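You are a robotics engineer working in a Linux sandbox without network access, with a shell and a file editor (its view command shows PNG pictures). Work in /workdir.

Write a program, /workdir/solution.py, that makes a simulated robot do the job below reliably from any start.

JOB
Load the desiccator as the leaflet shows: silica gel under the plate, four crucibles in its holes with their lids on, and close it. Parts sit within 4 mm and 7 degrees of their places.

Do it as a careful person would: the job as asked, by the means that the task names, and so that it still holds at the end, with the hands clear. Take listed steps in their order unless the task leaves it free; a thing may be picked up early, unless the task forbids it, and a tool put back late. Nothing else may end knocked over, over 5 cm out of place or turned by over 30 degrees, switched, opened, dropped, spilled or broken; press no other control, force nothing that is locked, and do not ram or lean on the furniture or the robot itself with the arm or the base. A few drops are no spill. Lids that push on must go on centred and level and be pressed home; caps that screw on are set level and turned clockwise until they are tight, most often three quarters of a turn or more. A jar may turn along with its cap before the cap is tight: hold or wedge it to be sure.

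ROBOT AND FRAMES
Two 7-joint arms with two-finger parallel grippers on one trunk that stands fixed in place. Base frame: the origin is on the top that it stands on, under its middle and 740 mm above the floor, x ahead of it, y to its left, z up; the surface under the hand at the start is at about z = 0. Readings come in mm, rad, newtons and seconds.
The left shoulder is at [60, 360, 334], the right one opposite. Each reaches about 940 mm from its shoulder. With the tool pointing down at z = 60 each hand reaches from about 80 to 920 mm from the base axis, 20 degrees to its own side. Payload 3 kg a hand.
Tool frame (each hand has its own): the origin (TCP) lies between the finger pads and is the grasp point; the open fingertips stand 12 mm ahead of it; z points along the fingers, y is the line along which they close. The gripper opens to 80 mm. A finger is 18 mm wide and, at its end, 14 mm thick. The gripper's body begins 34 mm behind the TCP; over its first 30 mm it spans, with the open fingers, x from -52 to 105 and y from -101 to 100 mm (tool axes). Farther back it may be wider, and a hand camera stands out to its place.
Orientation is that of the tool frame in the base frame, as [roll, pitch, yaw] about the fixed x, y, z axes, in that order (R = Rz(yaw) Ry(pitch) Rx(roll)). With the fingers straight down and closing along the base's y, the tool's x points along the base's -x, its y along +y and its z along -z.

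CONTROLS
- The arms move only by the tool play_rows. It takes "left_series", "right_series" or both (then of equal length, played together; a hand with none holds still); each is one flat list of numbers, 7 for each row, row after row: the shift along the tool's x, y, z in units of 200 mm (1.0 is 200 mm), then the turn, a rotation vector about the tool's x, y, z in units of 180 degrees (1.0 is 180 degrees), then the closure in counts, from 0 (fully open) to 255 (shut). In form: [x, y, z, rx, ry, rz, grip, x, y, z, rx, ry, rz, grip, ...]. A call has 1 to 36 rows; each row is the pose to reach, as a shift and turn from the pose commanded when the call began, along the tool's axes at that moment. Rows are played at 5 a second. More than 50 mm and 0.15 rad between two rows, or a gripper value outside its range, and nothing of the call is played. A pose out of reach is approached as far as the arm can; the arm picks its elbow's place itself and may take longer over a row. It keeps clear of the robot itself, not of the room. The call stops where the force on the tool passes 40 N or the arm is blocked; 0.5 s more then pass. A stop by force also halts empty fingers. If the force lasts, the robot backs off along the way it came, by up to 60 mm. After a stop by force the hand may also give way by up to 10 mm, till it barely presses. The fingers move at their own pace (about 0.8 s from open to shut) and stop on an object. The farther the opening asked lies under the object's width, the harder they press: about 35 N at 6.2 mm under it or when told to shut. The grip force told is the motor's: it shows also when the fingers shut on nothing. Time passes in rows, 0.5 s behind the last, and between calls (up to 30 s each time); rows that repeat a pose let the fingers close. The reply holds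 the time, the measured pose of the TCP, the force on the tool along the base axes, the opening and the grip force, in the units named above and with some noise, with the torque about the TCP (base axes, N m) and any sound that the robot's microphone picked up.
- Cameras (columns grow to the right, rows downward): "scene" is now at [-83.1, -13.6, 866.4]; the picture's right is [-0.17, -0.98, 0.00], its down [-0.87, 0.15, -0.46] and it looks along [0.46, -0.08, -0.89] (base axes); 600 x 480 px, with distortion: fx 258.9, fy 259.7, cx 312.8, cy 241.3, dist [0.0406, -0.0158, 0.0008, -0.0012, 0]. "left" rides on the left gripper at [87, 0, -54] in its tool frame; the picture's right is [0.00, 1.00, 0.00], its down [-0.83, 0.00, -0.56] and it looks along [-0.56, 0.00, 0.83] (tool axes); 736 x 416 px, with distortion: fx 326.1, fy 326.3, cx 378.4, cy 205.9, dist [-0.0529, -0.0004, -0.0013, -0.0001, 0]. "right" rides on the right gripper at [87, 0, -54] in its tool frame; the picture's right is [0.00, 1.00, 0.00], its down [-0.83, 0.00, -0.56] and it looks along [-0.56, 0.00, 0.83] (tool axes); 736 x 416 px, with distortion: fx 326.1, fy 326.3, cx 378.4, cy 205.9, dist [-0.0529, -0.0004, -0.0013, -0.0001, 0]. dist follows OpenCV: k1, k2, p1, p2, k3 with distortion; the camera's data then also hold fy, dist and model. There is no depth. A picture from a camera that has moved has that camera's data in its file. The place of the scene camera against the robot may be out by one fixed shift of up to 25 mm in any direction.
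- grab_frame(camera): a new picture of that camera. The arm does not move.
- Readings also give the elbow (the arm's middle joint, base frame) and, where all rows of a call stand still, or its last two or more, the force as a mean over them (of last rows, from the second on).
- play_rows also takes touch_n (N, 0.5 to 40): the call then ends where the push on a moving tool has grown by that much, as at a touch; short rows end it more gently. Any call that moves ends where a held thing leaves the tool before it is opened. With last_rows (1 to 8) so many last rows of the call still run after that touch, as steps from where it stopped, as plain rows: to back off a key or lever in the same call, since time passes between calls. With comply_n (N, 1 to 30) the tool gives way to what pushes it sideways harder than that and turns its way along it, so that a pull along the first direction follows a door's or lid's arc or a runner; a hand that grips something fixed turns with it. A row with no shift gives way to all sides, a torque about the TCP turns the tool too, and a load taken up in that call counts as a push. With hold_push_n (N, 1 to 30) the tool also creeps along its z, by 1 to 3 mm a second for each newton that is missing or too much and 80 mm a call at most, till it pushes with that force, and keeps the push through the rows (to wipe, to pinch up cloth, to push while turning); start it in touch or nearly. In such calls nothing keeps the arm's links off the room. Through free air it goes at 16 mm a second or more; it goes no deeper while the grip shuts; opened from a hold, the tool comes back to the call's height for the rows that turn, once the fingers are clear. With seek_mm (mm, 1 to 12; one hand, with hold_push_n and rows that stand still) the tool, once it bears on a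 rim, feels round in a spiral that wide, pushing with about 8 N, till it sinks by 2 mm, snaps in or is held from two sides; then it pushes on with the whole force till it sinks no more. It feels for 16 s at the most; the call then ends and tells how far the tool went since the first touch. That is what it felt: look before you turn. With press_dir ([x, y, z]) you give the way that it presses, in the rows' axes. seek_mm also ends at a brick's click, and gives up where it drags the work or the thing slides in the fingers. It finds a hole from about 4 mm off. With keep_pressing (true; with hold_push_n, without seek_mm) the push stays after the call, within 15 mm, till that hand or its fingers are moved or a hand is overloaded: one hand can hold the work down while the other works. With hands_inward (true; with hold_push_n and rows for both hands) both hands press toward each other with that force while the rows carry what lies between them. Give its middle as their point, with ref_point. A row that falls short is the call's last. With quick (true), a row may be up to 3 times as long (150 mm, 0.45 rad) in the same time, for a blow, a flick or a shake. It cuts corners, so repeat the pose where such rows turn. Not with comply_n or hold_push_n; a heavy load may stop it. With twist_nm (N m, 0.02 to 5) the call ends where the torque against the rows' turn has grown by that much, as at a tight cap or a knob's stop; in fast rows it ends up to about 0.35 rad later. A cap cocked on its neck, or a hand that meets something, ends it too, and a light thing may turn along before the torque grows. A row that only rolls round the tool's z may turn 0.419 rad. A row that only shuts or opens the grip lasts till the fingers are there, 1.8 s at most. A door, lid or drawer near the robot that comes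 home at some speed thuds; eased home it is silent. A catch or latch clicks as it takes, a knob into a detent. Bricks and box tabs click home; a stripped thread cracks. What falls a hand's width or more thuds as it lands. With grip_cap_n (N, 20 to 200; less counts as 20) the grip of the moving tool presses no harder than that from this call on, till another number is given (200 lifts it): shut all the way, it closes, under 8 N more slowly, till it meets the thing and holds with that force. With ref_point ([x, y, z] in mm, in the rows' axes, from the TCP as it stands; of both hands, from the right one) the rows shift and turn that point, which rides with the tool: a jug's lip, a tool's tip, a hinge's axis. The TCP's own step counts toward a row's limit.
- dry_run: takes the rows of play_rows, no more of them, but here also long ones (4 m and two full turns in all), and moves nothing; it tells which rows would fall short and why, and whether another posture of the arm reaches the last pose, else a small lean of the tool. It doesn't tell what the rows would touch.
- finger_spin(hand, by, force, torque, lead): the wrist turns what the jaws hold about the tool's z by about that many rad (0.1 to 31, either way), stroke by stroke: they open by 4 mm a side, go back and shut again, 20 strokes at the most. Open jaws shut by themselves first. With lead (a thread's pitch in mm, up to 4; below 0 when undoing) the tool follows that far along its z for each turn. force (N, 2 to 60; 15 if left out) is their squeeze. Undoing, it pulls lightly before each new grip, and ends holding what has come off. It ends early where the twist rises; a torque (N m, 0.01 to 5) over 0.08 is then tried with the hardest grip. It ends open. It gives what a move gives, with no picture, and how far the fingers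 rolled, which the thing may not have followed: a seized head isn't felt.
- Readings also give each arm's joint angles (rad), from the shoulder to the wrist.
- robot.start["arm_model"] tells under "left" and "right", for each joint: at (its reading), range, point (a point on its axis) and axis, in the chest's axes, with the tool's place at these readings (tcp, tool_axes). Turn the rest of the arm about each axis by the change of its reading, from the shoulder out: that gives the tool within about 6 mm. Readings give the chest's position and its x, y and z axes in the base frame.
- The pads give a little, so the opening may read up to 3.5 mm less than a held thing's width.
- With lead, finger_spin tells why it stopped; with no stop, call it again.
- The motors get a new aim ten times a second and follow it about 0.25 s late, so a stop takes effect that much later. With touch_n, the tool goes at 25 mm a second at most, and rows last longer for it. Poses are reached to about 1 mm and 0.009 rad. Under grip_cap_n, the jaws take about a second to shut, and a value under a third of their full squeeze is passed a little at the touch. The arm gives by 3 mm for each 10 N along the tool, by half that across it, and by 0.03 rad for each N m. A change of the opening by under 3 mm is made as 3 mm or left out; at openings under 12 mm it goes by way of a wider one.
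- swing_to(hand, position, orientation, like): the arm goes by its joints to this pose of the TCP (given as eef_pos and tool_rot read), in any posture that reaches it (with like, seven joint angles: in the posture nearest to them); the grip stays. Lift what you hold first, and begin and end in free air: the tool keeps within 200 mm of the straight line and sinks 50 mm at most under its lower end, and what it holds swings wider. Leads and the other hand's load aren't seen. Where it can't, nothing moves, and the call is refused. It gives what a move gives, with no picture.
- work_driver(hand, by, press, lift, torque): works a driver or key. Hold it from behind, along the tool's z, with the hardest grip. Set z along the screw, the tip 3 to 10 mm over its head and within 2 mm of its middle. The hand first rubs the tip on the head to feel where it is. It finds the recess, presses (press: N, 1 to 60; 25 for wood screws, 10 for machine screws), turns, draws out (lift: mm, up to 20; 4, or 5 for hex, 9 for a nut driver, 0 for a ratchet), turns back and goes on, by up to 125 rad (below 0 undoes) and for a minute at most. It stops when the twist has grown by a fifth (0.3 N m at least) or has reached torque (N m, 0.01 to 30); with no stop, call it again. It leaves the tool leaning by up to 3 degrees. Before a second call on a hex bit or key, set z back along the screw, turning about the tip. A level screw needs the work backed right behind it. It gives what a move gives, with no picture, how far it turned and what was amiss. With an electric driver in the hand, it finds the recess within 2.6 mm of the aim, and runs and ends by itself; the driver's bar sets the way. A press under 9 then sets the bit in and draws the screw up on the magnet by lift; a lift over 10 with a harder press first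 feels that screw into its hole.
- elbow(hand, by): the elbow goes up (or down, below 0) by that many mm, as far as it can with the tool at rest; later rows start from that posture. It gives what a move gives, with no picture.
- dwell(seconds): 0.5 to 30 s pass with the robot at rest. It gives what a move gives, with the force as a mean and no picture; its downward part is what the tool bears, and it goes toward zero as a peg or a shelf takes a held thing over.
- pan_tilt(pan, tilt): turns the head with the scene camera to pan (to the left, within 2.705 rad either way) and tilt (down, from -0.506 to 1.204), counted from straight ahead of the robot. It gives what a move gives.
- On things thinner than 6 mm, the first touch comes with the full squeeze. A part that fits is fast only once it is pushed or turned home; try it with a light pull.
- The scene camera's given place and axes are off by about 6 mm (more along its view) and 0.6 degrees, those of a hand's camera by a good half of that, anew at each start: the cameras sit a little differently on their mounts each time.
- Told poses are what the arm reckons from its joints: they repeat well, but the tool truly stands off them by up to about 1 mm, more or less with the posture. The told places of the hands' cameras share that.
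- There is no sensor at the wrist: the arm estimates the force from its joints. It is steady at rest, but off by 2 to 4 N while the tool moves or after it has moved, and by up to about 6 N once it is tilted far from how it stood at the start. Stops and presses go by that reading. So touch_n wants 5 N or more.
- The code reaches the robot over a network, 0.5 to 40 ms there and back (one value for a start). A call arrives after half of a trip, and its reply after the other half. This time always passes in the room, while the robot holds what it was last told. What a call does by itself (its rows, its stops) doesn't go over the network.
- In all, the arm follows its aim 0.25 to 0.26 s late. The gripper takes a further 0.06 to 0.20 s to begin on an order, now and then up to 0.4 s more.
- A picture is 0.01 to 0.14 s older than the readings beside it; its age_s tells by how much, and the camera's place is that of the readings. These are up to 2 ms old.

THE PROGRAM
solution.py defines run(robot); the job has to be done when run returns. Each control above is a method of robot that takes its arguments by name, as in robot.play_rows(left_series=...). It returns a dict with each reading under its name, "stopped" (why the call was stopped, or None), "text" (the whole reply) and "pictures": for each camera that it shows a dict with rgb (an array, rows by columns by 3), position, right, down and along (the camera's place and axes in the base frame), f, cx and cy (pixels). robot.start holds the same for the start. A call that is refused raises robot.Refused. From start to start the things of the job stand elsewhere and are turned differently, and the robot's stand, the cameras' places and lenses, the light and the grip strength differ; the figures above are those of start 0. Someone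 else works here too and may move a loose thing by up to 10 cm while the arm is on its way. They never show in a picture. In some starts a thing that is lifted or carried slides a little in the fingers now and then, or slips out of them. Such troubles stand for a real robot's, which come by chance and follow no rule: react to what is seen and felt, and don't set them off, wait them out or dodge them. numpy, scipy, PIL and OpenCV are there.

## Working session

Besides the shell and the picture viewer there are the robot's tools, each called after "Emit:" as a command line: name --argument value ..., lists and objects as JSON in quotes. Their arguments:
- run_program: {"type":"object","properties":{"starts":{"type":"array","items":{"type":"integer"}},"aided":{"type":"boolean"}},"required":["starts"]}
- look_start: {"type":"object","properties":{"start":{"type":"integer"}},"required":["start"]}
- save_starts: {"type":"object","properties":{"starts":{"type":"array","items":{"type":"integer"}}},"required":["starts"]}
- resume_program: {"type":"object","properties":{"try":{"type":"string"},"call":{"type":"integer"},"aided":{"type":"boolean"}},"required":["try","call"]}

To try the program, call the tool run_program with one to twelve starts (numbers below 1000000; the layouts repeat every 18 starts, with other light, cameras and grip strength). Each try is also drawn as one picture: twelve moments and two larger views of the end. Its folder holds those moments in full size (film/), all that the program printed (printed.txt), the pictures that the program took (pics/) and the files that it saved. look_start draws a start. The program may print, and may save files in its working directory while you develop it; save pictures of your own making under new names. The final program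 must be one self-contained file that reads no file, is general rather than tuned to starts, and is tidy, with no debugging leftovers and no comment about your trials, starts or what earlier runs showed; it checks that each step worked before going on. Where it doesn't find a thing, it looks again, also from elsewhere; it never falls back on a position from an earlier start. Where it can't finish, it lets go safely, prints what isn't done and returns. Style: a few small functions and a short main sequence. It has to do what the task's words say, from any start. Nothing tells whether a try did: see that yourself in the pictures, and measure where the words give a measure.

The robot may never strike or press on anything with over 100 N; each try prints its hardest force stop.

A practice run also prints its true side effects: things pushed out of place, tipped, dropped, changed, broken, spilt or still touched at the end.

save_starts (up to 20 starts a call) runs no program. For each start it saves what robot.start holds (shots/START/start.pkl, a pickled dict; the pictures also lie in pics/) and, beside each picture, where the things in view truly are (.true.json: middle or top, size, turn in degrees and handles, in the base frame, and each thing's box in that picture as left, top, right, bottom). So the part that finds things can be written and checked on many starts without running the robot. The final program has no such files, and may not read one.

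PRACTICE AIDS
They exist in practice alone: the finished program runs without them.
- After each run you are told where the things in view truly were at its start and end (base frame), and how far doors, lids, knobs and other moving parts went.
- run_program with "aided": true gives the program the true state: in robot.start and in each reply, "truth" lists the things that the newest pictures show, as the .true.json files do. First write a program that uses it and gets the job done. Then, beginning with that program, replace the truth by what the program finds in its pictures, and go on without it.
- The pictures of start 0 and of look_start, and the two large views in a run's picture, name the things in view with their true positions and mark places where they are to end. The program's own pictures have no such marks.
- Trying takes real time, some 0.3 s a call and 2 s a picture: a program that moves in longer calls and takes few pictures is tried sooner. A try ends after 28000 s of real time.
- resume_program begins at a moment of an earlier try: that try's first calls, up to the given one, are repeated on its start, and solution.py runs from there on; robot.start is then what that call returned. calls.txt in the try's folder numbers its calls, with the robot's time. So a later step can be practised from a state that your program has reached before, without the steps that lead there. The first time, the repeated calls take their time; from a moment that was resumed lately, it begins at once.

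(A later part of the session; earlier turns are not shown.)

```bash
cd /workdir; cat > /tmp/summ.py <<'E'
import json,pickle
for s in range(18):
    st=pickle.load(open(f'shots/{s}/start.pkl','rb'))
    print('== start',s,'L',st['left_eef_pos'],st['left_tool_rot'],'R',st['right_eef_pos'],st['right_tool_rot'],'head',st['head pan, tilt'], 'chest',st['chest position'])
    for c,p in st['pictures'].items(): print('   cam',c,p['rgb'].shape,p['position'],p['f'],p['cx'],p['cy'],p['dist'])
    seen=[]
    for c in ['scene','left','right']:
        for t in json.load(open(f'shots/{s}/pics/000_{c}.true.json'))['things']:
            key=(t['name'],tuple(t['centre']))
            if key in seen: continue
            seen.append(key)
            print('     ',c[0],t['name'],t['centre'],t['size'],t['yaw'],t['tilt'],t['foot_top_z'], {k:v for k,v in t.items() if k not in('name','centre','size','yaw','tilt','foot_top_z','box')} or '')
E
python3 /tmp/summ.py
```

```text
== start 0 L [629.2, 280.1, 324.5] [3.141, 0.0, 3.142] R [651.3, -149.3, 355.2] [-3.142, 0.001, 3.141] head [-0.175, 1.089] chest [-0.0, 0.0, 334.0]
   cam scene (480, 600, 3) [-83.1 -13.6 866.4] 258.9 312.8 241.3 [ 0.0406 -0.0158  0.0008 -0.0012  0.    ]
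   cam right (416, 736, 3) [ 565.8 -148.6  408.8] 326.1 378.4 205.9 [-0.0529 -0.0004 -0.0013 -0.0001  0.    ]
   cam left (416, 736, 3) [542.2 280.1 378.2] 326.1 378.4 205.9 [-0.0529 -0.0004 -0.0013 -0.0001  0.    ]
      s glass desiccator [354.0, -130.0, 46.0] [186.0, 186.0, 92.0] 90.0 0 [0.0, 92.0] 
      s silica gel tin [500.0, -183.0, 12.0] [58.0, 58.0, 23.0] -169.0 0 [0.0, 23.0] 
      s porcelain plate [409.0, 69.0, 24.0] [148.0, 148.0, 47.0] 16.0 0 [0.0, 47.0] 
      s crucible [465.0, 332.0, 19.0] [39.0, 39.0, 37.0] -85.0 0 [0.0, 37.0] 
      s crucible lid [98.0, -243.0, 12.0] [44.0, 44.0, 24.0] -106.0 0 [0.0, 24.0] 
      s crucible [182.0, -22.0, 19.0] [39.0, 39.0, 37.0] 146.0 0 [0.0, 37.0] 
      s crucible lid [181.0, -153.0, 12.0] [44.0, 44.0, 24.0] 132.0 0 [0.0, 24.0] 
      s crucible [696.0, 93.0, 19.0] [39.0, 39.0, 37.0] -38.0 0 [0.0, 37.0] 
      s crucible lid [417.0, -547.0, 12.0] [44.0, 44.0, 24.0] 61.0 0 [0.0, 24.0] 
      s crucible [390.0, 217.0, 19.0] [39.0, 39.0, 37.0] 111.0 0 [0.0, 37.0] 
      s desiccator lid [401.0, -343.0, 38.0] [184.0, 184.0, 75.0] 82.0 0 [0.0, 75.0] 
      s leaflet [694.0, -199.0, 133.0] [420.0, 193.0, 265.0] -93.0 0 [0.0, 265.0] 
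== start 1 L [466.7, 239.7, 306.8] [3.14, 0.0, 3.138] R [603.8, -273.6, 321.7] [-3.141, 0.0, -3.14] head [-0.134, 1.115] chest [0.1, -0.0, 334.0]
   cam scene (480, 600, 3) [-85.1 -10.2 864.4] 268.2 312.8 241.3 [ 0.0406 -0.0158  0.0008 -0.0012  0.    ]
   cam right (416, 736, 3) [ 517.6 -272.7  375. ] 326.1 378.4 205.9 [-0.0529 -0.0004 -0.0013 -0.0001  0.    ]
   cam left (416, 736, 3) [379.8 239.8 360.3] 326.1 378.4 205.9 [-0.0529 -0.0004 -0.0013 -0.0001  0.    ]
      s glass desiccator [367.0, -38.0, 46.0] [186.0, 186.0, 92.0] 97.0 0 [0.0, 92.0] 
      s silica gel tin [150.0, 70.0, 12.0] [58.0, 58.0, 23.0] 70.0 0 [0.0, 23.0] 
      s porcelain plate [463.0, 192.0, 24.0] [148.0, 148.0, 47.0] 123.0 0 [0.0, 47.0] 
      s crucible [188.0, 157.0, 19.0] [39.0, 39.0, 37.0] 2.0 0 [0.0, 37.0] 
      s crucible lid [178.0, -99.0, 12.0] [44.0, 44.0, 24.0] -138.0 0 [0.0, 24.0] 
      s crucible [272.0, 312.0, 19.0] [39.0, 39.0, 37.0] -144.0 0 [0.0, 37.0] 
      s crucible lid [304.0, -482.0, 12.0] [44.0, 44.0, 24.0] -14.0 0 [0.0, 24.0] 
      s crucible [481.0, 349.0, 19.0] [39.0, 39.0, 37.0] 78.0 0 [0.0, 37.0] 
      s crucible lid [198.0, -270.0, 12.0] [44.0, 44.0, 24.0] 66.0 0 [0.0, 24.0] 
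      s crucible [459.0, 417.0, 19.0] [39.0, 39.0, 37.0] -11.0 0 [0.0, 37.0] 
      s crucible lid [322.0, -263.0, 12.0] [44.0, 44.0, 24.0] -85.0 0 [0.0, 24.0] 
      s desiccator lid [455.0, -265.0, 38.0] [184.0, 184.0, 75.0] 90.0 0 [0.0, 75.0] 
      s leaflet [695.0, -118.0, 133.0] [420.0, 193.0, 265.0] -86.0 0 [0.0, 265.0] 
      s bottle cap [925.0, -492.0, 197.0] [29.0, 29.0, 27.0] -102.0 0 [183.0, 210.0] 
      s reagent bottle [925.0, -492.0, 139.0] [68.0, 68.0, 137.0] -102.0 0 [70.0, 207.0] 
== start 2 L [645.3, 183.9, 296.8] [-3.142, 0.0, -3.141] R [547.6, -355.9, 385.9] [-3.141, 0.0, 3.14] head [-0.093, 1.066] chest [0.0, 0.1, 334.0]
   cam scene (480, 600, 3) [-80.1  -7.4 868.3] 317.2 312.8 241.3 [ 0.0406 -0.0158  0.0008 -0.0012  0.    ]
   cam right (416, 736, 3) [ 460.8 -356.8  439.4] 326.1 378.4 205.9 [-0.0529 -0.0004 -0.0013 -0.0001  0.    ]
   cam left (416, 736, 3) [559.  184.  350.5] 326.1 378.4 205.9 [-0.0529 -0.0004 -0.0013 -0.0001  0.    ]
      s glass desiccator [496.0, -159.0, 46.0] [186.0, 186.0, 92.0] -68.0 0 [0.0, 92.0] 
      s silica gel tin [484.0, 73.0, 12.0] [58.0, 58.0, 23.0] -78.0 0 [0.0, 23.0] 
      s porcelain plate [258.0, 101.0, 24.0] [148.0, 148.0, 47.0] -169.0 0 [0.0, 47.0] 
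      s crucible [213.0, -77.0, 19.0] [39.0, 39.0, 37.0] 138.0 0 [0.0, 37.0] 
      s crucible lid [674.0, -97.0, 12.0] [44.0, 44.0, 24.0] 159.0 0 [0.0, 24.0] 
      s crucible [123.0, 130.0, 19.0] [39.0, 39.0, 37.0] 94.0 0 [0.0, 37.0] 
      s crucible lid [803.0, 170.0, 12.0] [44.0, 44.0, 24.0] -53.0 0 [0.0, 24.0] 
      s crucible [125.0, -206.0, 19.0] [39.0, 39.0, 37.0] 123.0 0 [0.0, 37.0] 
      s crucible lid [777.0, -197.0, 12.0] [44.0, 44.0, 24.0] -26.0 0 [0.0, 24.0] 
      s crucible [96.0, -107.0, 19.0] [39.0, 39.0, 37.0] -120.0 0 [0.0, 37.0] 
      s crucible lid [811.0, -44.0, 12.0] [44.0, 44.0, 24.0] 173.0 0 [0.0, 24.0] 
      s desiccator lid [653.0, 81.0, 38.0] [184.0, 184.0, 75.0] 180.0 0 [0.0, 75.0] 
      s leaflet [412.0, 353.0, 133.0] [420.0, 193.0, 265.0] -3.0 0 [0.0, 265.0] 
== start 3 L [594.9, 3.7, 291.0] [-3.141, -0.002, 3.142] R [517.9, -462.7, 288.4] [-3.142, 0.0, 3.142] head [-0.222, 1.152] chest [-0.1, 0.0, 334.0]
   cam scene (480, 600, 3) [-89.8 -15.9 861.7] 297.5 312.8 241.3 [ 0.0406 -0.0158  0.0008 -0.0012  0.    ]
   cam right (416, 736, 3) [ 431.9 -463.7  342.1] 326.1 378.4 205.9 [-0.0529 -0.0004 -0.0013 -0.0001  0.    ]
   cam left (416, 736, 3) [508.6   3.8 344.8] 326.1 378.4 205.9 [-0.0529 -0.0004 -0.0013 -0.0001  0.    ]
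      s glass desiccator [309.0, -156.0, 46.0] [186.0, 186.0, 92.0] 91.0 0 [0.0, 92.0] 
      s silica gel tin [219.0, 127.0, 12.0] [58.0, 58.0, 23.0] -174.0 0 [0.0, 23.0] 
      s porcelain plate [355.0, 56.0, 24.0] [148.0, 148.0, 47.0] -167.0 0 [0.0, 47.0] 
      s crucible [296.0, 198.0, 19.0] [39.0, 39.0, 37.0] -84.0 0 [0.0, 37.0] 
      s crucible lid [340.0, -557.0, 12.0] [44.0, 44.0, 24.0] 119.0 0 [0.0, 24.0] 
      s crucible [465.0, 272.0, 19.0] [39.0, 39.0, 37.0] -160.0 0 [0.0, 37.0] 
      s crucible lid [216.0, -335.0, 12.0] [44.0, 44.0, 24.0] 54.0 0 [0.0, 24.0] 
      s crucible [336.0, 281.0, 19.0] [39.0, 39.0, 37.0] -144.0 0 [0.0, 37.0] 
      s crucible lid [88.0, -196.0, 12.0] [44.0, 44.0, 24.0] -59.0 0 [0.0, 24.0] 
      s crucible [78.0, 60.0, 19.0] [39.0, 39.0, 37.0] 132.0 0 [0.0, 37.0] 
      s desiccator lid [405.0, -365.0, 38.0] [184.0, 184.0, 75.0] 90.0 0 [0.0, 75.0] 
      s leaflet [628.0, -182.0, 133.0] [420.0, 193.0, 265.0] -93.0 0 [0.0, 265.0] 
      s bottle cap [875.0, -592.0, 197.0] [29.0, 29.0, 27.0] -102.0 0 [183.0, 210.0] 
      s reagent bottle [875.0, -592.0, 139.0] [68.0, 68.0, 137.0] -102.0 0 [70.0, 207.0] 
== start 4 L [601.2, 170.0, 384.5] [-3.142, 0.002, 3.142] R [559.0, -246.0, 289.7] [-3.138, -0.002, -3.135] head [-0.323, 1.019] chest [-0.1, -0.0, 334.0]
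   cam scene (480, 600, 3) [-79.8 -26.9 872.1] 258.6 312.8 241.3 [ 0.0406 -0.0158  0.0008 -0.0012  0.    ]
   cam right (416, 736, 3) [ 471.8 -246.2  343.1] 326.1 378.4 205.9 [-0.0529 -0.0004 -0.0013 -0.0001  0.    ]
   cam left (416, 736, 3) [514.4 169.6 438.2] 326.1 378.4 205.9 [-0.0529 -0.0004 -0.0013 -0.0001  0.    ]
      s glass desiccator [350.0, -130.0, 46.0] [186.0, 186.0, 92.0] 90.0 0 [0.0, 92.0] 
      s silica gel tin [510.0, -137.0, 12.0] [58.0, 58.0, 23.0] -31.0 0 [0.0, 23.0] 
      s porcelain plate [460.0, 85.0, 24.0] [148.0, 148.0, 47.0] 110.0 0 [0.0, 47.0] 
      s crucible [361.0, 233.0, 19.0] [39.0, 39.0, 37.0] -39.0 0 [0.0, 37.0] 
      s crucible lid [173.0, -216.0, 12.0] [44.0, 44.0, 24.0] -91.0 0 [0.0, 24.0] 
      s crucible [185.0, 29.0, 19.0] [39.0, 39.0, 37.0] 40.0 0 [0.0, 37.0] 
      s crucible lid [232.0, -337.0, 12.0] [44.0, 44.0, 24.0] -156.0 0 [0.0, 24.0] 
      s crucible [194.0, -81.0, 19.0] [39.0, 39.0, 37.0] 78.0 0 [0.0, 37.0] 
      s crucible [636.0, 210.0, 19.0] [39.0, 39.0, 37.0] -154.0 0 [0.0, 37.0] 
      s crucible lid [389.0, -551.0, 12.0] [44.0, 44.0, 24.0] 137.0 0 [0.0, 24.0] 
      s desiccator lid [421.0, -378.0, 38.0] [184.0, 184.0, 75.0] 100.0 0 [0.0, 75.0] 
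      s leaflet [692.0, -165.0, 133.0] [420.0, 193.0, 265.0] -83.0 0 [0.0, 265.0] 
== start 5 L [463.1, 486.6, 339.3] [-3.142, 0.0, 3.14] R [651.5, -98.9, 292.0] [-3.141, -0.002, -3.142] head [-0.068, 1.101] chest [0.0, 0.0, 334.0]
   cam scene (480, 600, 3) [-83.3  -5.2 865.5] 294.3 312.8 241.3 [ 0.0406 -0.0158  0.0008 -0.0012  0.    ]
   cam right (416, 736, 3) [564.9 -97.8 345.7] 326.1 378.4 205.9 [-0.0529 -0.0004 -0.0013 -0.0001  0.    ]
   cam left (416, 736, 3) [376.2 486.5 393.1] 326.1 378.4 205.9 [-0.0529 -0.0004 -0.0013 -0.0001  0.    ]
      s glass desiccator [349.0, -54.0, 46.0] [186.0, 186.0, 92.0] 83.0 0 [0.0, 92.0] 
      s silica gel tin [177.0, 140.0, 12.0] [58.0, 58.0, 23.0] 71.0 0 [0.0, 23.0] 
      s porcelain plate [407.0, 196.0, 24.0] [148.0, 148.0, 47.0] 85.0 0 [0.0, 47.0] 
      s crucible [206.0, 232.0, 19.0] [39.0, 39.0, 37.0] -29.0 0 [0.0, 37.0] 
      s crucible lid [521.0, 47.0, 12.0] [44.0, 44.0, 24.0] -5.0 0 [0.0, 24.0] 
      s crucible [283.0, 132.0, 19.0] [39.0, 39.0, 37.0] -6.0 0 [0.0, 37.0] 
      s crucible lid [136.0, 6.0, 12.0] [44.0, 44.0, 24.0] -77.0 0 [0.0, 24.0] 
      s crucible [628.0, 264.0, 19.0] [39.0, 39.0, 37.0] 28.0 0 [0.0, 37.0] 
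      s crucible lid [419.0, -397.0, 12.0] [44.0, 44.0, 24.0] -175.0 0 [0.0, 24.0] 
      s crucible [219.0, 306.0, 19.0] [39.0, 39.0, 37.0] -19.0 0 [0.0, 37.0] 
      s crucible lid [126.0, -190.0, 12.0] [44.0, 44.0, 24.0] -108.0 0 [0.0, 24.0] 
      s desiccator lid [455.0, -265.0, 38.0] [184.0, 184.0, 75.0] 90.0 0 [0.0, 75.0] 
      s leaflet [690.0, -95.0, 133.0] [420.0, 193.0, 265.0] -91.0 0 [0.0, 265.0] 
== start 6 L [555.7, -68.9, 316.7] [-3.141, 0.0, -3.14] R [417.7, -441.7, 334.5] [3.141, 0.0, -3.141] head [-0.202, 1.075] chest [-0.1, 0.1, 334.0]
   cam scene (480, 600, 3) [-82.2 -16.1 867.5] 318.3 312.8 241.3 [ 0.0406 -0.0158  0.0008 -0.0012  0.    ]
   cam right (416, 736, 3) [ 330.8 -442.7  388.5] 326.1 378.4 205.9 [-0.0529 -0.0004 -0.0013 -0.0001  0.    ]
   cam left (416, 736, 3) [469.5 -68.7 370.3] 326.1 378.4 205.9 [-0.0529 -0.0004 -0.0013 -0.0001  0.    ]
      s glass desiccator [350.0, -130.0, 46.0] [186.0, 186.0, 92.0] 90.0 0 [0.0, 92.0] 
      s silica gel tin [514.0, -108.0, 12.0] [58.0, 58.0, 23.0] -30.0 0 [0.0, 23.0] 
      s porcelain plate [432.0, 133.0, 24.0] [148.0, 148.0, 47.0] 81.0 0 [0.0, 47.0] 
      s crucible [215.0, -81.0, 19.0] [39.0, 39.0, 37.0] 39.0 0 [0.0, 37.0] 
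      s crucible [649.0, 167.0, 19.0] [39.0, 39.0, 37.0] -171.0 0 [0.0, 37.0] 
      s crucible [377.0, 327.0, 19.0] [39.0, 39.0, 37.0] 155.0 0 [0.0, 37.0] 
      s crucible lid [293.0, -290.0, 12.0] [44.0, 44.0, 24.0] 158.0 0 [0.0, 24.0] 
      s crucible [209.0, 157.0, 19.0] [39.0, 39.0, 37.0] -88.0 0 [0.0, 37.0] 
      s crucible lid [217.0, -275.0, 12.0] [44.0, 44.0, 24.0] -142.0 0 [0.0, 24.0] 
      s desiccator lid [436.0, -451.0, 38.0] [184.0, 184.0, 75.0] -178.0 0 [0.0, 75.0] 
      s leaflet [683.0, -142.0, 133.0] [420.0, 193.0, 265.0] -91.0 0 [0.0, 265.0] 
== start 7 L [507.7, 209.3, 344.3] [-3.142, 0.0, -3.14] R [558.2, -208.8, 364.2] [-3.142, 0.002, -3.142] head [0.113, 1.091] chest [-0.1, 0.1, 334.0]
   cam scene (480, 600, 3) [-82.6   8.8 866.3] 272.8 312.8 241.3 [ 0.0406 -0.0158  0.0008 -0.0012  0.    ]
   cam right (416, 736, 3) [ 472.6 -208.5  417.8] 326.1 378.4 205.9 [-0.0529 -0.0004 -0.0013 -0.0001  0.    ]
   cam left (416, 736, 3) [421.  209.3 397.8] 326.1 378.4 205.9 [-0.0529 -0.0004 -0.0013 -0.0001  0.    ]
      s glass desiccator [414.0, -58.0, 46.0] [186.0, 186.0, 92.0] 178.0 0 [0.0, 92.0] 
      s silica gel tin [525.0, 215.0, 12.0] [58.0, 58.0, 23.0] 62.0 0 [0.0, 23.0] 
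      s porcelain plate [327.0, 187.0, 24.0] [148.0, 148.0, 47.0] 89.0 0 [0.0, 47.0] 
      s crucible [166.0, 167.0, 19.0] [39.0, 39.0, 37.0] 84.0 0 [0.0, 37.0] 
      s crucible lid [205.0, 5.0, 12.0] [44.0, 44.0, 24.0] -134.0 0 [0.0, 24.0] 
      s crucible [331.0, 441.0, 19.0] [39.0, 39.0, 37.0] -135.0 0 [0.0, 37.0] 
      s crucible lid [488.0, -424.0, 12.0] [44.0, 44.0, 24.0] -83.0 0 [0.0, 24.0] 
      s crucible [186.0, 234.0, 19.0] [39.0, 39.0, 37.0] -136.0 0 [0.0, 37.0] 
      s crucible lid [211.0, -213.0, 12.0] [44.0, 44.0, 24.0] -157.0 0 [0.0, 24.0] 
      s crucible [435.0, 384.0, 19.0] [39.0, 39.0, 37.0] -79.0 0 [0.0, 37.0] 
      s crucible lid [276.0, -331.0, 12.0] [44.0, 44.0, 24.0] -149.0 0 [0.0, 24.0] 
      s desiccator lid [426.0, -263.0, 38.0] [184.0, 184.0, 75.0] 90.0 0 [0.0, 75.0] 
      s leaflet [704.0, -33.0, 133.0] [420.0, 193.0, 265.0] -96.0 0 [0.0, 265.0] 
== start 8 L [605.3, 156.6, 378.7] [-3.141, 0.002, -3.138] R [458.4, -288.0, 373.7] [-3.14, 0.0, -3.14] head [-0.126, 1.096] chest [-0.2, 0.0, 334.1]
   cam scene (480, 600, 3) [-83.2  -9.8 865.9] 280.3 312.8 241.3 [ 0.0406 -0.0158  0.0008 -0.0012  0.    ]
   cam right (416, 736, 3) [ 372.3 -287.6  427.4] 326.1 378.4 205.9 [-0.0529 -0.0004 -0.0013 -0.0001  0.    ]
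   cam left (416, 736, 3) [518.5 156.5 432.3] 326.1 378.4 205.9 [-0.0529 -0.0004 -0.0013 -0.0001  0.    ]
      s glass desiccator [251.0, -141.0, 46.0] [186.0, 186.0, 92.0] -88.0 0 [0.0, 92.0] 
      s silica gel tin [182.0, 46.0, 12.0] [58.0, 58.0, 23.0] -49.0 0 [0.0, 23.0] 
      s porcelain plate [449.0, 113.0, 24.0] [148.0, 148.0, 47.0] 178.0 0 [0.0, 47.0] 
      s crucible [398.0, -16.0, 19.0] [39.0, 39.0, 37.0] 137.0 0 [0.0, 37.0] 
      s crucible lid [521.0, -129.0, 12.0] [44.0, 44.0, 24.0] -2.0 0 [0.0, 24.0] 
      s crucible [611.0, 198.0, 19.0] [39.0, 39.0, 37.0] -92.0 0 [0.0, 37.0] 
      s crucible lid [423.0, -145.0, 12.0] [44.0, 44.0, 24.0] 131.0 0 [0.0, 24.0] 
      s crucible [223.0, 174.0, 19.0] [39.0, 39.0, 37.0] 64.0 0 [0.0, 37.0] 
      s crucible lid [269.0, -374.0, 12.0] [44.0, 44.0, 24.0] -91.0 0 [0.0, 24.0] 
      s crucible [313.0, 256.0, 19.0] [39.0, 39.0, 37.0] 126.0 0 [0.0, 37.0] 
      s crucible lid [175.0, -294.0, 12.0] [44.0, 44.0, 24.0] 39.0 0 [0.0, 24.0] 
      s desiccator lid [441.0, -363.0, 38.0] [184.0, 184.0, 75.0] 93.0 0 [0.0, 75.0] 
      s leaflet [684.0, -88.0, 133.0] [420.0, 193.0, 265.0] -93.0 0 [0.0, 265.0] 
== start 9 L [530.7, 83.8, 366.8] [-3.141, 0.0, 3.14] R [376.3, -367.1, 355.1] [-3.138, 0.0, -3.141] head [-0.264, 1.101] chest [-0.1, 0.1, 334.2]
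   cam scene (480, 600, 3) [-85.6 -20.1 865.6] 243.8 312.8 241.3 [ 0.0406 -0.0158  0.0008 -0.0012  0.    ]
   cam right (416, 736, 3) [ 290.8 -366.9  408.9] 326.1 378.4 205.9 [-0.0529 -0.0004 -0.0013 -0.0001  0.    ]
   cam left (416, 736, 3) [443.8  84.1 420.7] 326.1 378.4 205.9 [-0.0529 -0.0004 -0.0013 -0.0001  0.    ]
      s glass desiccator [410.0, -65.0, 46.0] [186.0, 186.0, 92.0] -178.0 0 [0.0, 92.0] 
      s silica gel tin [92.0, -98.0, 12.0] [58.0, 58.0, 23.0] -2.0 0 [0.0, 23.0] 
      s porcelain plate [435.0, 136.0, 24.0] [148.0, 148.0, 47.0] 85.0 0 [0.0, 47.0] 
      s crucible [115.0, 27.0, 19.0] [39.0, 39.0, 37.0] -165.0 0 [0.0, 37.0] 
      s crucible lid [206.0, -116.0, 12.0] [44.0, 44.0, 24.0] -39.0 0 [0.0, 24.0] 
      s crucible [448.0, 280.0, 19.0] [39.0, 39.0, 37.0] 83.0 0 [0.0, 37.0] 
      s crucible lid [258.0, -416.0, 12.0] [44.0, 44.0, 24.0] -120.0 0 [0.0, 24.0] 
      s crucible [330.0, 289.0, 19.0] [39.0, 39.0, 37.0] -154.0 0 [0.0, 37.0] 
      s crucible lid [393.0, -505.0, 12.0] [44.0, 44.0, 24.0] 92.0 0 [0.0, 24.0] 
      s crucible [119.0, 118.0, 19.0] [39.0, 39.0, 37.0] -112.0 0 [0.0, 37.0] 
      s crucible lid [82.0, -182.0, 12.0] [44.0, 44.0, 24.0] -170.0 0 [0.0, 24.0] 
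      s desiccator lid [409.0, -353.0, 38.0] [184.0, 184.0, 75.0] 82.0 0 [0.0, 75.0] 
      s leaflet [674.0, -26.0, 133.0] [420.0, 193.0, 265.0] -89.0 0 [0.0, 265.0] 
== start 10 L [518.9, 234.0, 326.2] [-3.142, 0.0, 3.142] R [615.5, -287.3, 365.3] [-3.141, -0.002, -3.14] head [-0.262, 1.112] chest [0.1, -0.1, 334.0]
   cam scene (480, 600, 3) [-86.6 -19.6 864.8] 301.1 312.8 241.3 [ 0.0406 -0.0158  0.0008 -0.0012  0.    ]
   cam right (416, 736, 3) [ 527.6 -287.4  419.1] 326.1 378.4 205.9 [-0.0529 -0.0004 -0.0013 -0.0001  0.    ]
   cam left (416, 736, 3) [432.3 233.8 380. ] 326.1 378.4 205.9 [-0.0529 -0.0004 -0.0013 -0.0001  0.    ]
      s glass desiccator [341.0, -103.0, 46.0] [186.0, 186.0, 92.0] 96.0 0 [0.0, 92.0] 
      s silica gel tin [197.0, 65.0, 12.0] [58.0, 58.0, 23.0] -82.0 0 [0.0, 23.0] 
      s porcelain plate [396.0, 129.0, 24.0] [148.0, 148.0, 47.0] -1.0 0 [0.0, 47.0] 
      s crucible [522.0, 141.0, 19.0] [39.0, 39.0, 37.0] -49.0 0 [0.0, 37.0] 
      s crucible lid [128.0, -173.0, 12.0] [44.0, 44.0, 24.0] 152.0 0 [0.0, 24.0] 
      s crucible [140.0, 184.0, 19.0] [39.0, 39.0, 37.0] -60.0 0 [0.0, 37.0] 
      s crucible lid [204.0, -301.0, 12.0] [44.0, 44.0, 24.0] -83.0 0 [0.0, 24.0] 
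      s crucible [257.0, 322.0, 19.0] [39.0, 39.0, 37.0] -24.0 0 [0.0, 37.0] 
      s crucible lid [324.0, -561.0, 12.0] [44.0, 44.0, 24.0] 25.0 0 [0.0, 24.0] 
      s crucible [369.0, 300.0, 19.0] [39.0, 39.0, 37.0] 91.0 0 [0.0, 37.0] 
      s desiccator lid [382.0, -362.0, 38.0] [184.0, 184.0, 75.0] 111.0 0 [0.0, 75.0] 
      s leaflet [633.0, -199.0, 133.0] [420.0, 193.0, 265.0] -85.0 0 [0.0, 265.0] 
      s bottle cap [875.0, -592.0, 197.0] [29.0, 29.0, 27.0] -102.0 0 [183.0, 210.0] 
== start 11 L [622.6, 35.0, 363.1] [-3.142, 0.0, -3.14] R [487.6, -319.2, 307.7] [3.142, 0.0, -3.14] head [-0.18, 1.101] chest [-0.0, -0.1, 333.8]
   cam scene (480, 600, 3) [-84.2 -13.8 865.6] 295.6 312.8 241.3 [ 0.0406 -0.0158  0.0008 -0.0012  0.    ]
   cam right (416, 736, 3) [ 401.5 -318.5  361.1] 326.1 378.4 205.9 [-0.0529 -0.0004 -0.0013 -0.0001  0.    ]
   cam left (416, 736, 3) [535.7  34.8 416.8] 326.1 378.4 205.9 [-0.0529 -0.0004 -0.0013 -0.0001  0.    ]
      s glass desiccator [345.0, -96.0, 46.0] [186.0, 186.0, 92.0] 83.0 0 [0.0, 92.0] 
      s silica gel tin [100.0, 142.0, 12.0] [58.0, 58.0, 23.0] 41.0 0 [0.0, 23.0] 
      s porcelain plate [429.0, 123.0, 24.0] [148.0, 148.0, 47.0] 95.0 0 [0.0, 47.0] 
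      s crucible [543.0, -52.0, 19.0] [39.0, 39.0, 37.0] -83.0 0 [0.0, 37.0] 
      s crucible lid [168.0, -150.0, 12.0] [44.0, 44.0, 24.0] 164.0 0 [0.0, 24.0] 
      s crucible [361.0, 258.0, 19.0] [39.0, 39.0, 37.0] -60.0 0 [0.0, 37.0] 
      s crucible lid [283.0, -314.0, 12.0] [44.0, 44.0, 24.0] 126.0 0 [0.0, 24.0] 
      s crucible [524.0, 310.0, 19.0] [39.0, 39.0, 37.0] -97.0 0 [0.0, 37.0] 
      s crucible lid [237.0, -509.0, 12.0] [44.0, 44.0, 24.0] -2.0 0 [0.0, 24.0] 
      s crucible [264.0, 74.0, 19.0] [39.0, 39.0, 37.0] 102.0 0 [0.0, 37.0] 
      s crucible lid [208.0, -356.0, 12.0] [44.0, 44.0, 24.0] 104.0 0 [0.0, 24.0] 
      s desiccator lid [455.0, -322.0, 38.0] [184.0, 184.0, 75.0] 90.0 0 [0.0, 75.0] 
      s leaflet [702.0, -81.0, 133.0] [420.0, 193.0, 265.0] -91.0 0 [0.0, 265.0] 
== start 12 L [485.1, -6.7, 378.5] [-3.141, 0.0, 3.142] R [470.4, -505.2, 305.7] [-3.14, 0.0, -3.14] head [-0.271, 1.1] chest [0.1, 0.2, 334.0]
   cam scene (480, 600, 3) [-85.6 -20.6 865.6] 262.1 312.8 241.3 [ 0.0406 -0.0158  0.0008 -0.0012  0.    ]
   cam right (416, 736, 3) [ 384.9 -505.6  359.3] 326.1 378.4 205.9 [-0.0529 -0.0004 -0.0013 -0.0001  0.    ]
   cam left (416, 736, 3) [398.6  -6.8 432.2] 326.1 378.4 205.9 [-0.0529 -0.0004 -0.0013 -0.0001  0.    ]
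      s glass desiccator [346.0, -177.0, 46.0] [186.0, 186.0, 92.0] 89.0 0 [0.0, 92.0] 
      s silica gel tin [162.0, -122.0, 12.0] [58.0, 58.0, 23.0] -89.0 0 [0.0, 23.0] 
      s porcelain plate [488.0, 23.0, 24.0] [148.0, 148.0, 47.0] 90.0 0 [0.0, 47.0] 
      s crucible [213.0, 18.0, 19.0] [39.0, 39.0, 37.0] 24.0 0 [0.0, 37.0] 
      s crucible [337.0, -26.0, 19.0] [39.0, 39.0, 37.0] 45.0 0 [0.0, 37.0] 
      s crucible lid [471.0, -592.0, 12.0] [44.0, 44.0, 24.0] 176.0 0 [0.0, 24.0] 
      s crucible [165.0, 214.0, 19.0] [39.0, 39.0, 37.0] 67.0 0 [0.0, 37.0] 
      s crucible lid [315.0, -482.0, 12.0] [44.0, 44.0, 24.0] -119.0 0 [0.0, 24.0] 
      s crucible [579.0, 146.0, 19.0] [39.0, 39.0, 37.0] 171.0 0 [0.0, 37.0] 
      s crucible lid [226.0, -321.0, 12.0] [44.0, 44.0, 24.0] 8.0 0 [0.0, 24.0] 
      s desiccator lid [457.0, -385.0, 38.0] [184.0, 184.0, 75.0] 177.0 0 [0.0, 75.0] 
      s leaflet [713.0, -124.0, 133.0] [420.0, 193.0, 265.0] -92.0 0 [0.0, 265.0] 
== start 13 L [532.9, 409.1, 278.4] [-3.141, -0.002, -3.14] R [551.6, -142.0, 351.8] [-3.14, -0.003, -3.142] head [-0.063, 1.105] chest [0.0, -0.1, 334.0]
   cam scene (480, 600, 3) [-83.5  -4.9 865.3] 302.9 312.8 241.3 [ 0.0406 -0.0158  0.0008 -0.0012  0.    ]
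   cam right (416, 736, 3) [ 466.3 -142.1  405.7] 326.1 378.4 205.9 [-0.0529 -0.0004 -0.0013 -0.0001  0.    ]
   cam left (416, 736, 3) [446.4 409.4 332.3] 326.1 378.4 205.9 [-0.0529 -0.0004 -0.0013 -0.0001  0.    ]
      s glass desiccator [390.0, -39.0, 46.0] [186.0, 186.0, 92.0] 94.0 0 [0.0, 92.0] 
      s silica gel tin [352.0, 331.0, 12.0] [58.0, 58.0, 23.0] 19.0 0 [0.0, 23.0] 
      s porcelain plate [468.0, 185.0, 24.0] [148.0, 148.0, 47.0] 106.0 0 [0.0, 47.0] 
      s crucible [268.0, 209.0, 19.0] [39.0, 39.0, 37.0] 100.0 0 [0.0, 37.0] 
      s crucible lid [372.0, -455.0, 12.0] [44.0, 44.0, 24.0] 20.0 0 [0.0, 24.0] 
      s crucible [92.0, 92.0, 19.0] [39.0, 39.0, 37.0] 122.0 0 [0.0, 37.0] 
      s crucible lid [256.0, -210.0, 12.0] [44.0, 44.0, 24.0] -48.0 0 [0.0, 24.0] 
      s crucible [472.0, 328.0, 19.0] [39.0, 39.0, 37.0] 112.0 0 [0.0, 37.0] 
      s crucible lid [183.0, -22.0, 12.0] [44.0, 44.0, 24.0] -9.0 0 [0.0, 24.0] 
      s crucible [369.0, 436.0, 19.0] [39.0, 39.0, 37.0] -33.0 0 [0.0, 37.0] 
      s crucible lid [162.0, -274.0, 12.0] [44.0, 44.0, 24.0] -28.0 0 [0.0, 24.0] 
      s desiccator lid [419.0, -253.0, 38.0] [184.0, 184.0, 75.0] -89.0 0 [0.0, 75.0] 
      s leaflet [706.0, 69.0, 133.0] [420.0, 193.0, 265.0] -96.0 0 [0.0, 265.0] 
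== start 14 L [525.8, 156.9, 291.1] [3.14, -0.002, 3.138] R [548.8, -335.0, 323.6] [-3.141, 0.0, 3.141] head [-0.171, 1.136] chest [-0.0, 0.2, 334.1]
   cam scene (480, 600, 3) [-87.5 -12.6 863. ] 297.9 312.8 241.3 [ 0.0406 -0.0158  0.0008 -0.0012  0.    ]
   cam right (416, 736, 3) [ 461.5 -334.1  377.2] 326.1 378.4 205.9 [-0.0529 -0.0004 -0.0013 -0.0001  0.    ]
   cam left (416, 736, 3) [439.  156.9 344.8] 326.1 378.4 205.9 [-0.0529 -0.0004 -0.0013 -0.0001  0.    ]
      s glass desiccator [370.0, -154.0, 46.0] [186.0, 186.0, 92.0] 5.0 0 [0.0, 92.0] 
      s silica gel tin [141.0, 63.0, 12.0] [58.0, 58.0, 23.0] -46.0 0 [0.0, 23.0] 
      s porcelain plate [468.0, 117.0, 24.0] [148.0, 148.0, 47.0] 127.0 0 [0.0, 47.0] 
      s crucible [505.0, 322.0, 19.0] [39.0, 39.0, 37.0] -126.0 0 [0.0, 37.0] 
      s crucible [203.0, -39.0, 19.0] [39.0, 39.0, 37.0] 69.0 0 [0.0, 37.0] 
      s crucible lid [190.0, -136.0, 12.0] [44.0, 44.0, 24.0] 99.0 0 [0.0, 24.0] 
      s crucible [230.0, 142.0, 19.0] [39.0, 39.0, 37.0] -153.0 0 [0.0, 37.0] 
      s crucible lid [158.0, -230.0, 12.0] [44.0, 44.0, 24.0] -64.0 0 [0.0, 24.0] 
      s crucible [262.0, 39.0, 19.0] [39.0, 39.0, 37.0] -34.0 0 [0.0, 37.0] 
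      s crucible lid [257.0, -511.0, 12.0] [44.0, 44.0, 24.0] -90.0 0 [0.0, 24.0] 
      s desiccator lid [410.0, -406.0, 38.0] [184.0, 184.0, 75.0] 93.0 0 [0.0, 75.0] 
      s leaflet [697.0, -116.0, 133.0] [420.0, 193.0, 265.0] -91.0 0 [0.0, 265.0] 
== start 15 L [650.8, 1.3, 313.0] [3.141, 0.0, 3.142] R [409.1, -471.7, 366.5] [3.14, 0.0, -3.141] head [-0.183, 1.143] chest [-0.2, -0.1, 333.9]
   cam scene (480, 600, 3) [-88.3 -13.4 862.4] 286.0 312.8 241.3 [ 0.0406 -0.0158  0.0008 -0.0012  0.    ]
   cam right (416, 736, 3) [ 322.7 -473.1  420.2] 326.1 378.4 205.9 [-0.0529 -0.0004 -0.0013 -0.0001  0.    ]
   cam left (416, 736, 3) [564.6   1.2 366.6] 326.1 378.4 205.9 [-0.0529 -0.0004 -0.0013 -0.0001  0.    ]
      s glass desiccator [285.0, -141.0, 46.0] [186.0, 186.0, 92.0] 91.0 0 [0.0, 92.0] 
      s silica gel tin [101.0, -50.0, 12.0] [58.0, 58.0, 23.0] -52.0 0 [0.0, 23.0] 
      s porcelain plate [379.0, 54.0, 24.0] [148.0, 148.0, 47.0] 93.0 0 [0.0, 47.0] 
      s crucible [251.0, 135.0, 19.0] [39.0, 39.0, 37.0] -114.0 0 [0.0, 37.0] 
      s crucible lid [125.0, -148.0, 12.0] [44.0, 44.0, 24.0] -136.0 0 [0.0, 24.0] 
      s crucible [600.0, 167.0, 19.0] [39.0, 39.0, 37.0] 48.0 0 [0.0, 37.0] 
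      s crucible lid [303.0, -547.0, 12.0] [44.0, 44.0, 24.0] 118.0 0 [0.0, 24.0] 
      s crucible [338.0, 281.0, 19.0] [39.0, 39.0, 37.0] -19.0 0 [0.0, 37.0] 
      s crucible lid [216.0, -335.0, 12.0] [44.0, 44.0, 24.0] 97.0 0 [0.0, 24.0] 
      s crucible [132.0, 120.0, 19.0] [39.0, 39.0, 37.0] 36.0 0 [0.0, 37.0] 
      s desiccator lid [391.0, -375.0, 38.0] [184.0, 184.0, 75.0] 75.0 0 [0.0, 75.0] 
      s leaflet [644.0, -144.0, 133.0] [420.0, 193.0, 265.0] -87.0 0 [0.0, 265.0] 
== start 16 L [546.2, 109.2, 349.1] [-3.14, 0.0, -3.141] R [544.1, -356.5, 323.1] [-3.142, -0.002, 3.141] head [-0.182, 1.115] chest [-0.0, -0.0, 334.1]
   cam scene (480, 600, 3) [-85.6 -13.6 864.5] 298.2 312.8 241.3 [ 0.0406 -0.0158  0.0008 -0.0012  0.    ]
   cam right (416, 736, 3) [ 457.5 -355.6  376.8] 326.1 378.4 205.9 [-0.0529 -0.0004 -0.0013 -0.0001  0.    ]
   cam left (416, 736, 3) [459.4 109.  402.9] 326.1 378.4 205.9 [-0.0529 -0.0004 -0.0013 -0.0001  0.    ]
      s glass desiccator [333.0, -101.0, 46.0] [186.0, 186.0, 92.0] 94.0 0 [0.0, 92.0] 
      s silica gel tin [117.0, -51.0, 12.0] [58.0, 58.0, 23.0] -99.0 0 [0.0, 23.0] 
      s porcelain plate [527.0, 242.0, 24.0] [148.0, 148.0, 47.0] 40.0 0 [0.0, 47.0] 
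      s crucible [557.0, -152.0, 19.0] [39.0, 39.0, 37.0] -94.0 0 [0.0, 37.0] 
      s crucible lid [299.0, 45.0, 12.0] [44.0, 44.0, 24.0] -163.0 0 [0.0, 24.0] 
      s crucible [176.0, 218.0, 19.0] [39.0, 39.0, 37.0] -143.0 0 [0.0, 37.0] 
      s crucible lid [143.0, -225.0, 12.0] [44.0, 44.0, 24.0] 94.0 0 [0.0, 24.0] 
      s crucible [414.0, 59.0, 19.0] [39.0, 39.0, 37.0] -20.0 0 [0.0, 37.0] 
      s crucible lid [186.0, -146.0, 12.0] [44.0, 44.0, 24.0] -17.0 0 [0.0, 24.0] 
      s crucible [330.0, 188.0, 19.0] [39.0, 39.0, 37.0] 66.0 0 [0.0, 37.0] 
      s crucible lid [509.0, -547.0, 12.0] [44.0, 44.0, 24.0] 8.0 0 [0.0, 24.0] 
      s desiccator lid [448.0, -331.0, 38.0] [184.0, 184.0, 75.0] 96.0 0 [0.0, 75.0] 
      s leaflet [706.0, -202.0, 133.0] [420.0, 193.0, 265.0] -90.0 0 [0.0, 265.0] 
== start 17 L [568.8, 376.0, 290.2] [3.141, 0.0, -3.14] R [534.6, -21.6, 280.0] [-3.142, 0.0, 3.141] head [-0.038, 1.122] chest [-0.1, 0.1, 334.0]
   cam scene (480, 600, 3) [-85.  -3. 864.] 237.1 312.8 241.3 [ 0.0406 -0.0158  0.0008 -0.0012  0.    ]
   cam right (416, 736, 3) [448.8 -20.7 333.7] 326.1 378.4 205.9 [-0.0529 -0.0004 -0.0013 -0.0001  0.    ]
   cam left (416, 736, 3) [481.8 376.1 344. ] 326.1 378.4 205.9 [-0.0529 -0.0004 -0.0013 -0.0001  0.    ]
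      s glass desiccator [358.0, -78.0, 46.0] [186.0, 186.0, 92.0] -13.0 0 [0.0, 92.0] 
      s silica gel tin [148.0, 134.0, 12.0] [58.0, 58.0, 23.0] -87.0 0 [0.0, 23.0] 
      s porcelain plate [500.0, 209.0, 24.0] [148.0, 148.0, 47.0] -92.0 0 [0.0, 47.0] 
      s crucible [350.0, 434.0, 19.0] [39.0, 39.0, 37.0] 79.0 0 [0.0, 37.0] 
      s crucible lid [85.0, -210.0, 12.0] [44.0, 44.0, 24.0] 30.0 0 [0.0, 24.0] 
      s crucible [315.0, 353.0, 19.0] [39.0, 39.0, 37.0] -3.0 0 [0.0, 37.0] 
      s crucible lid [525.0, -55.0, 12.0] [44.0, 44.0, 24.0] -51.0 0 [0.0, 24.0] 
      s crucible [194.0, 274.0, 19.0] [39.0, 39.0, 37.0] 164.0 0 [0.0, 37.0] 
      s crucible lid [135.0, -119.0, 12.0] [44.0, 44.0, 24.0] -87.0 0 [0.0, 24.0] 
      s crucible [588.0, 379.0, 19.0] [39.0, 39.0, 37.0] 139.0 0 [0.0, 37.0] 
      s crucible lid [348.0, -467.0, 12.0] [44.0, 44.0, 24.0] -148.0 0 [0.0, 24.0] 
      s desiccator lid [555.0, -445.0, 38.0] [184.0, 184.0, 75.0] -180.0 0 [0.0, 75.0] 
      s leaflet [706.0, 26.0, 133.0] [420.0, 193.0, 265.0] -94.0 0 [0.0, 265.0] 
```

```bash
cd /workdir; python3 -c "
from PIL import Image
for k in range(3):
    M=Image.new('RGB',(1800,960))
    for i in range(6):
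        M.paste(Image.open(f'shots/{k*6+i}/pics/000_scene.png'),((i%3)*600,(i//3)*480))
    M.save(f'/tmp/m{k}.png')
"
```

```text
(no output)
```

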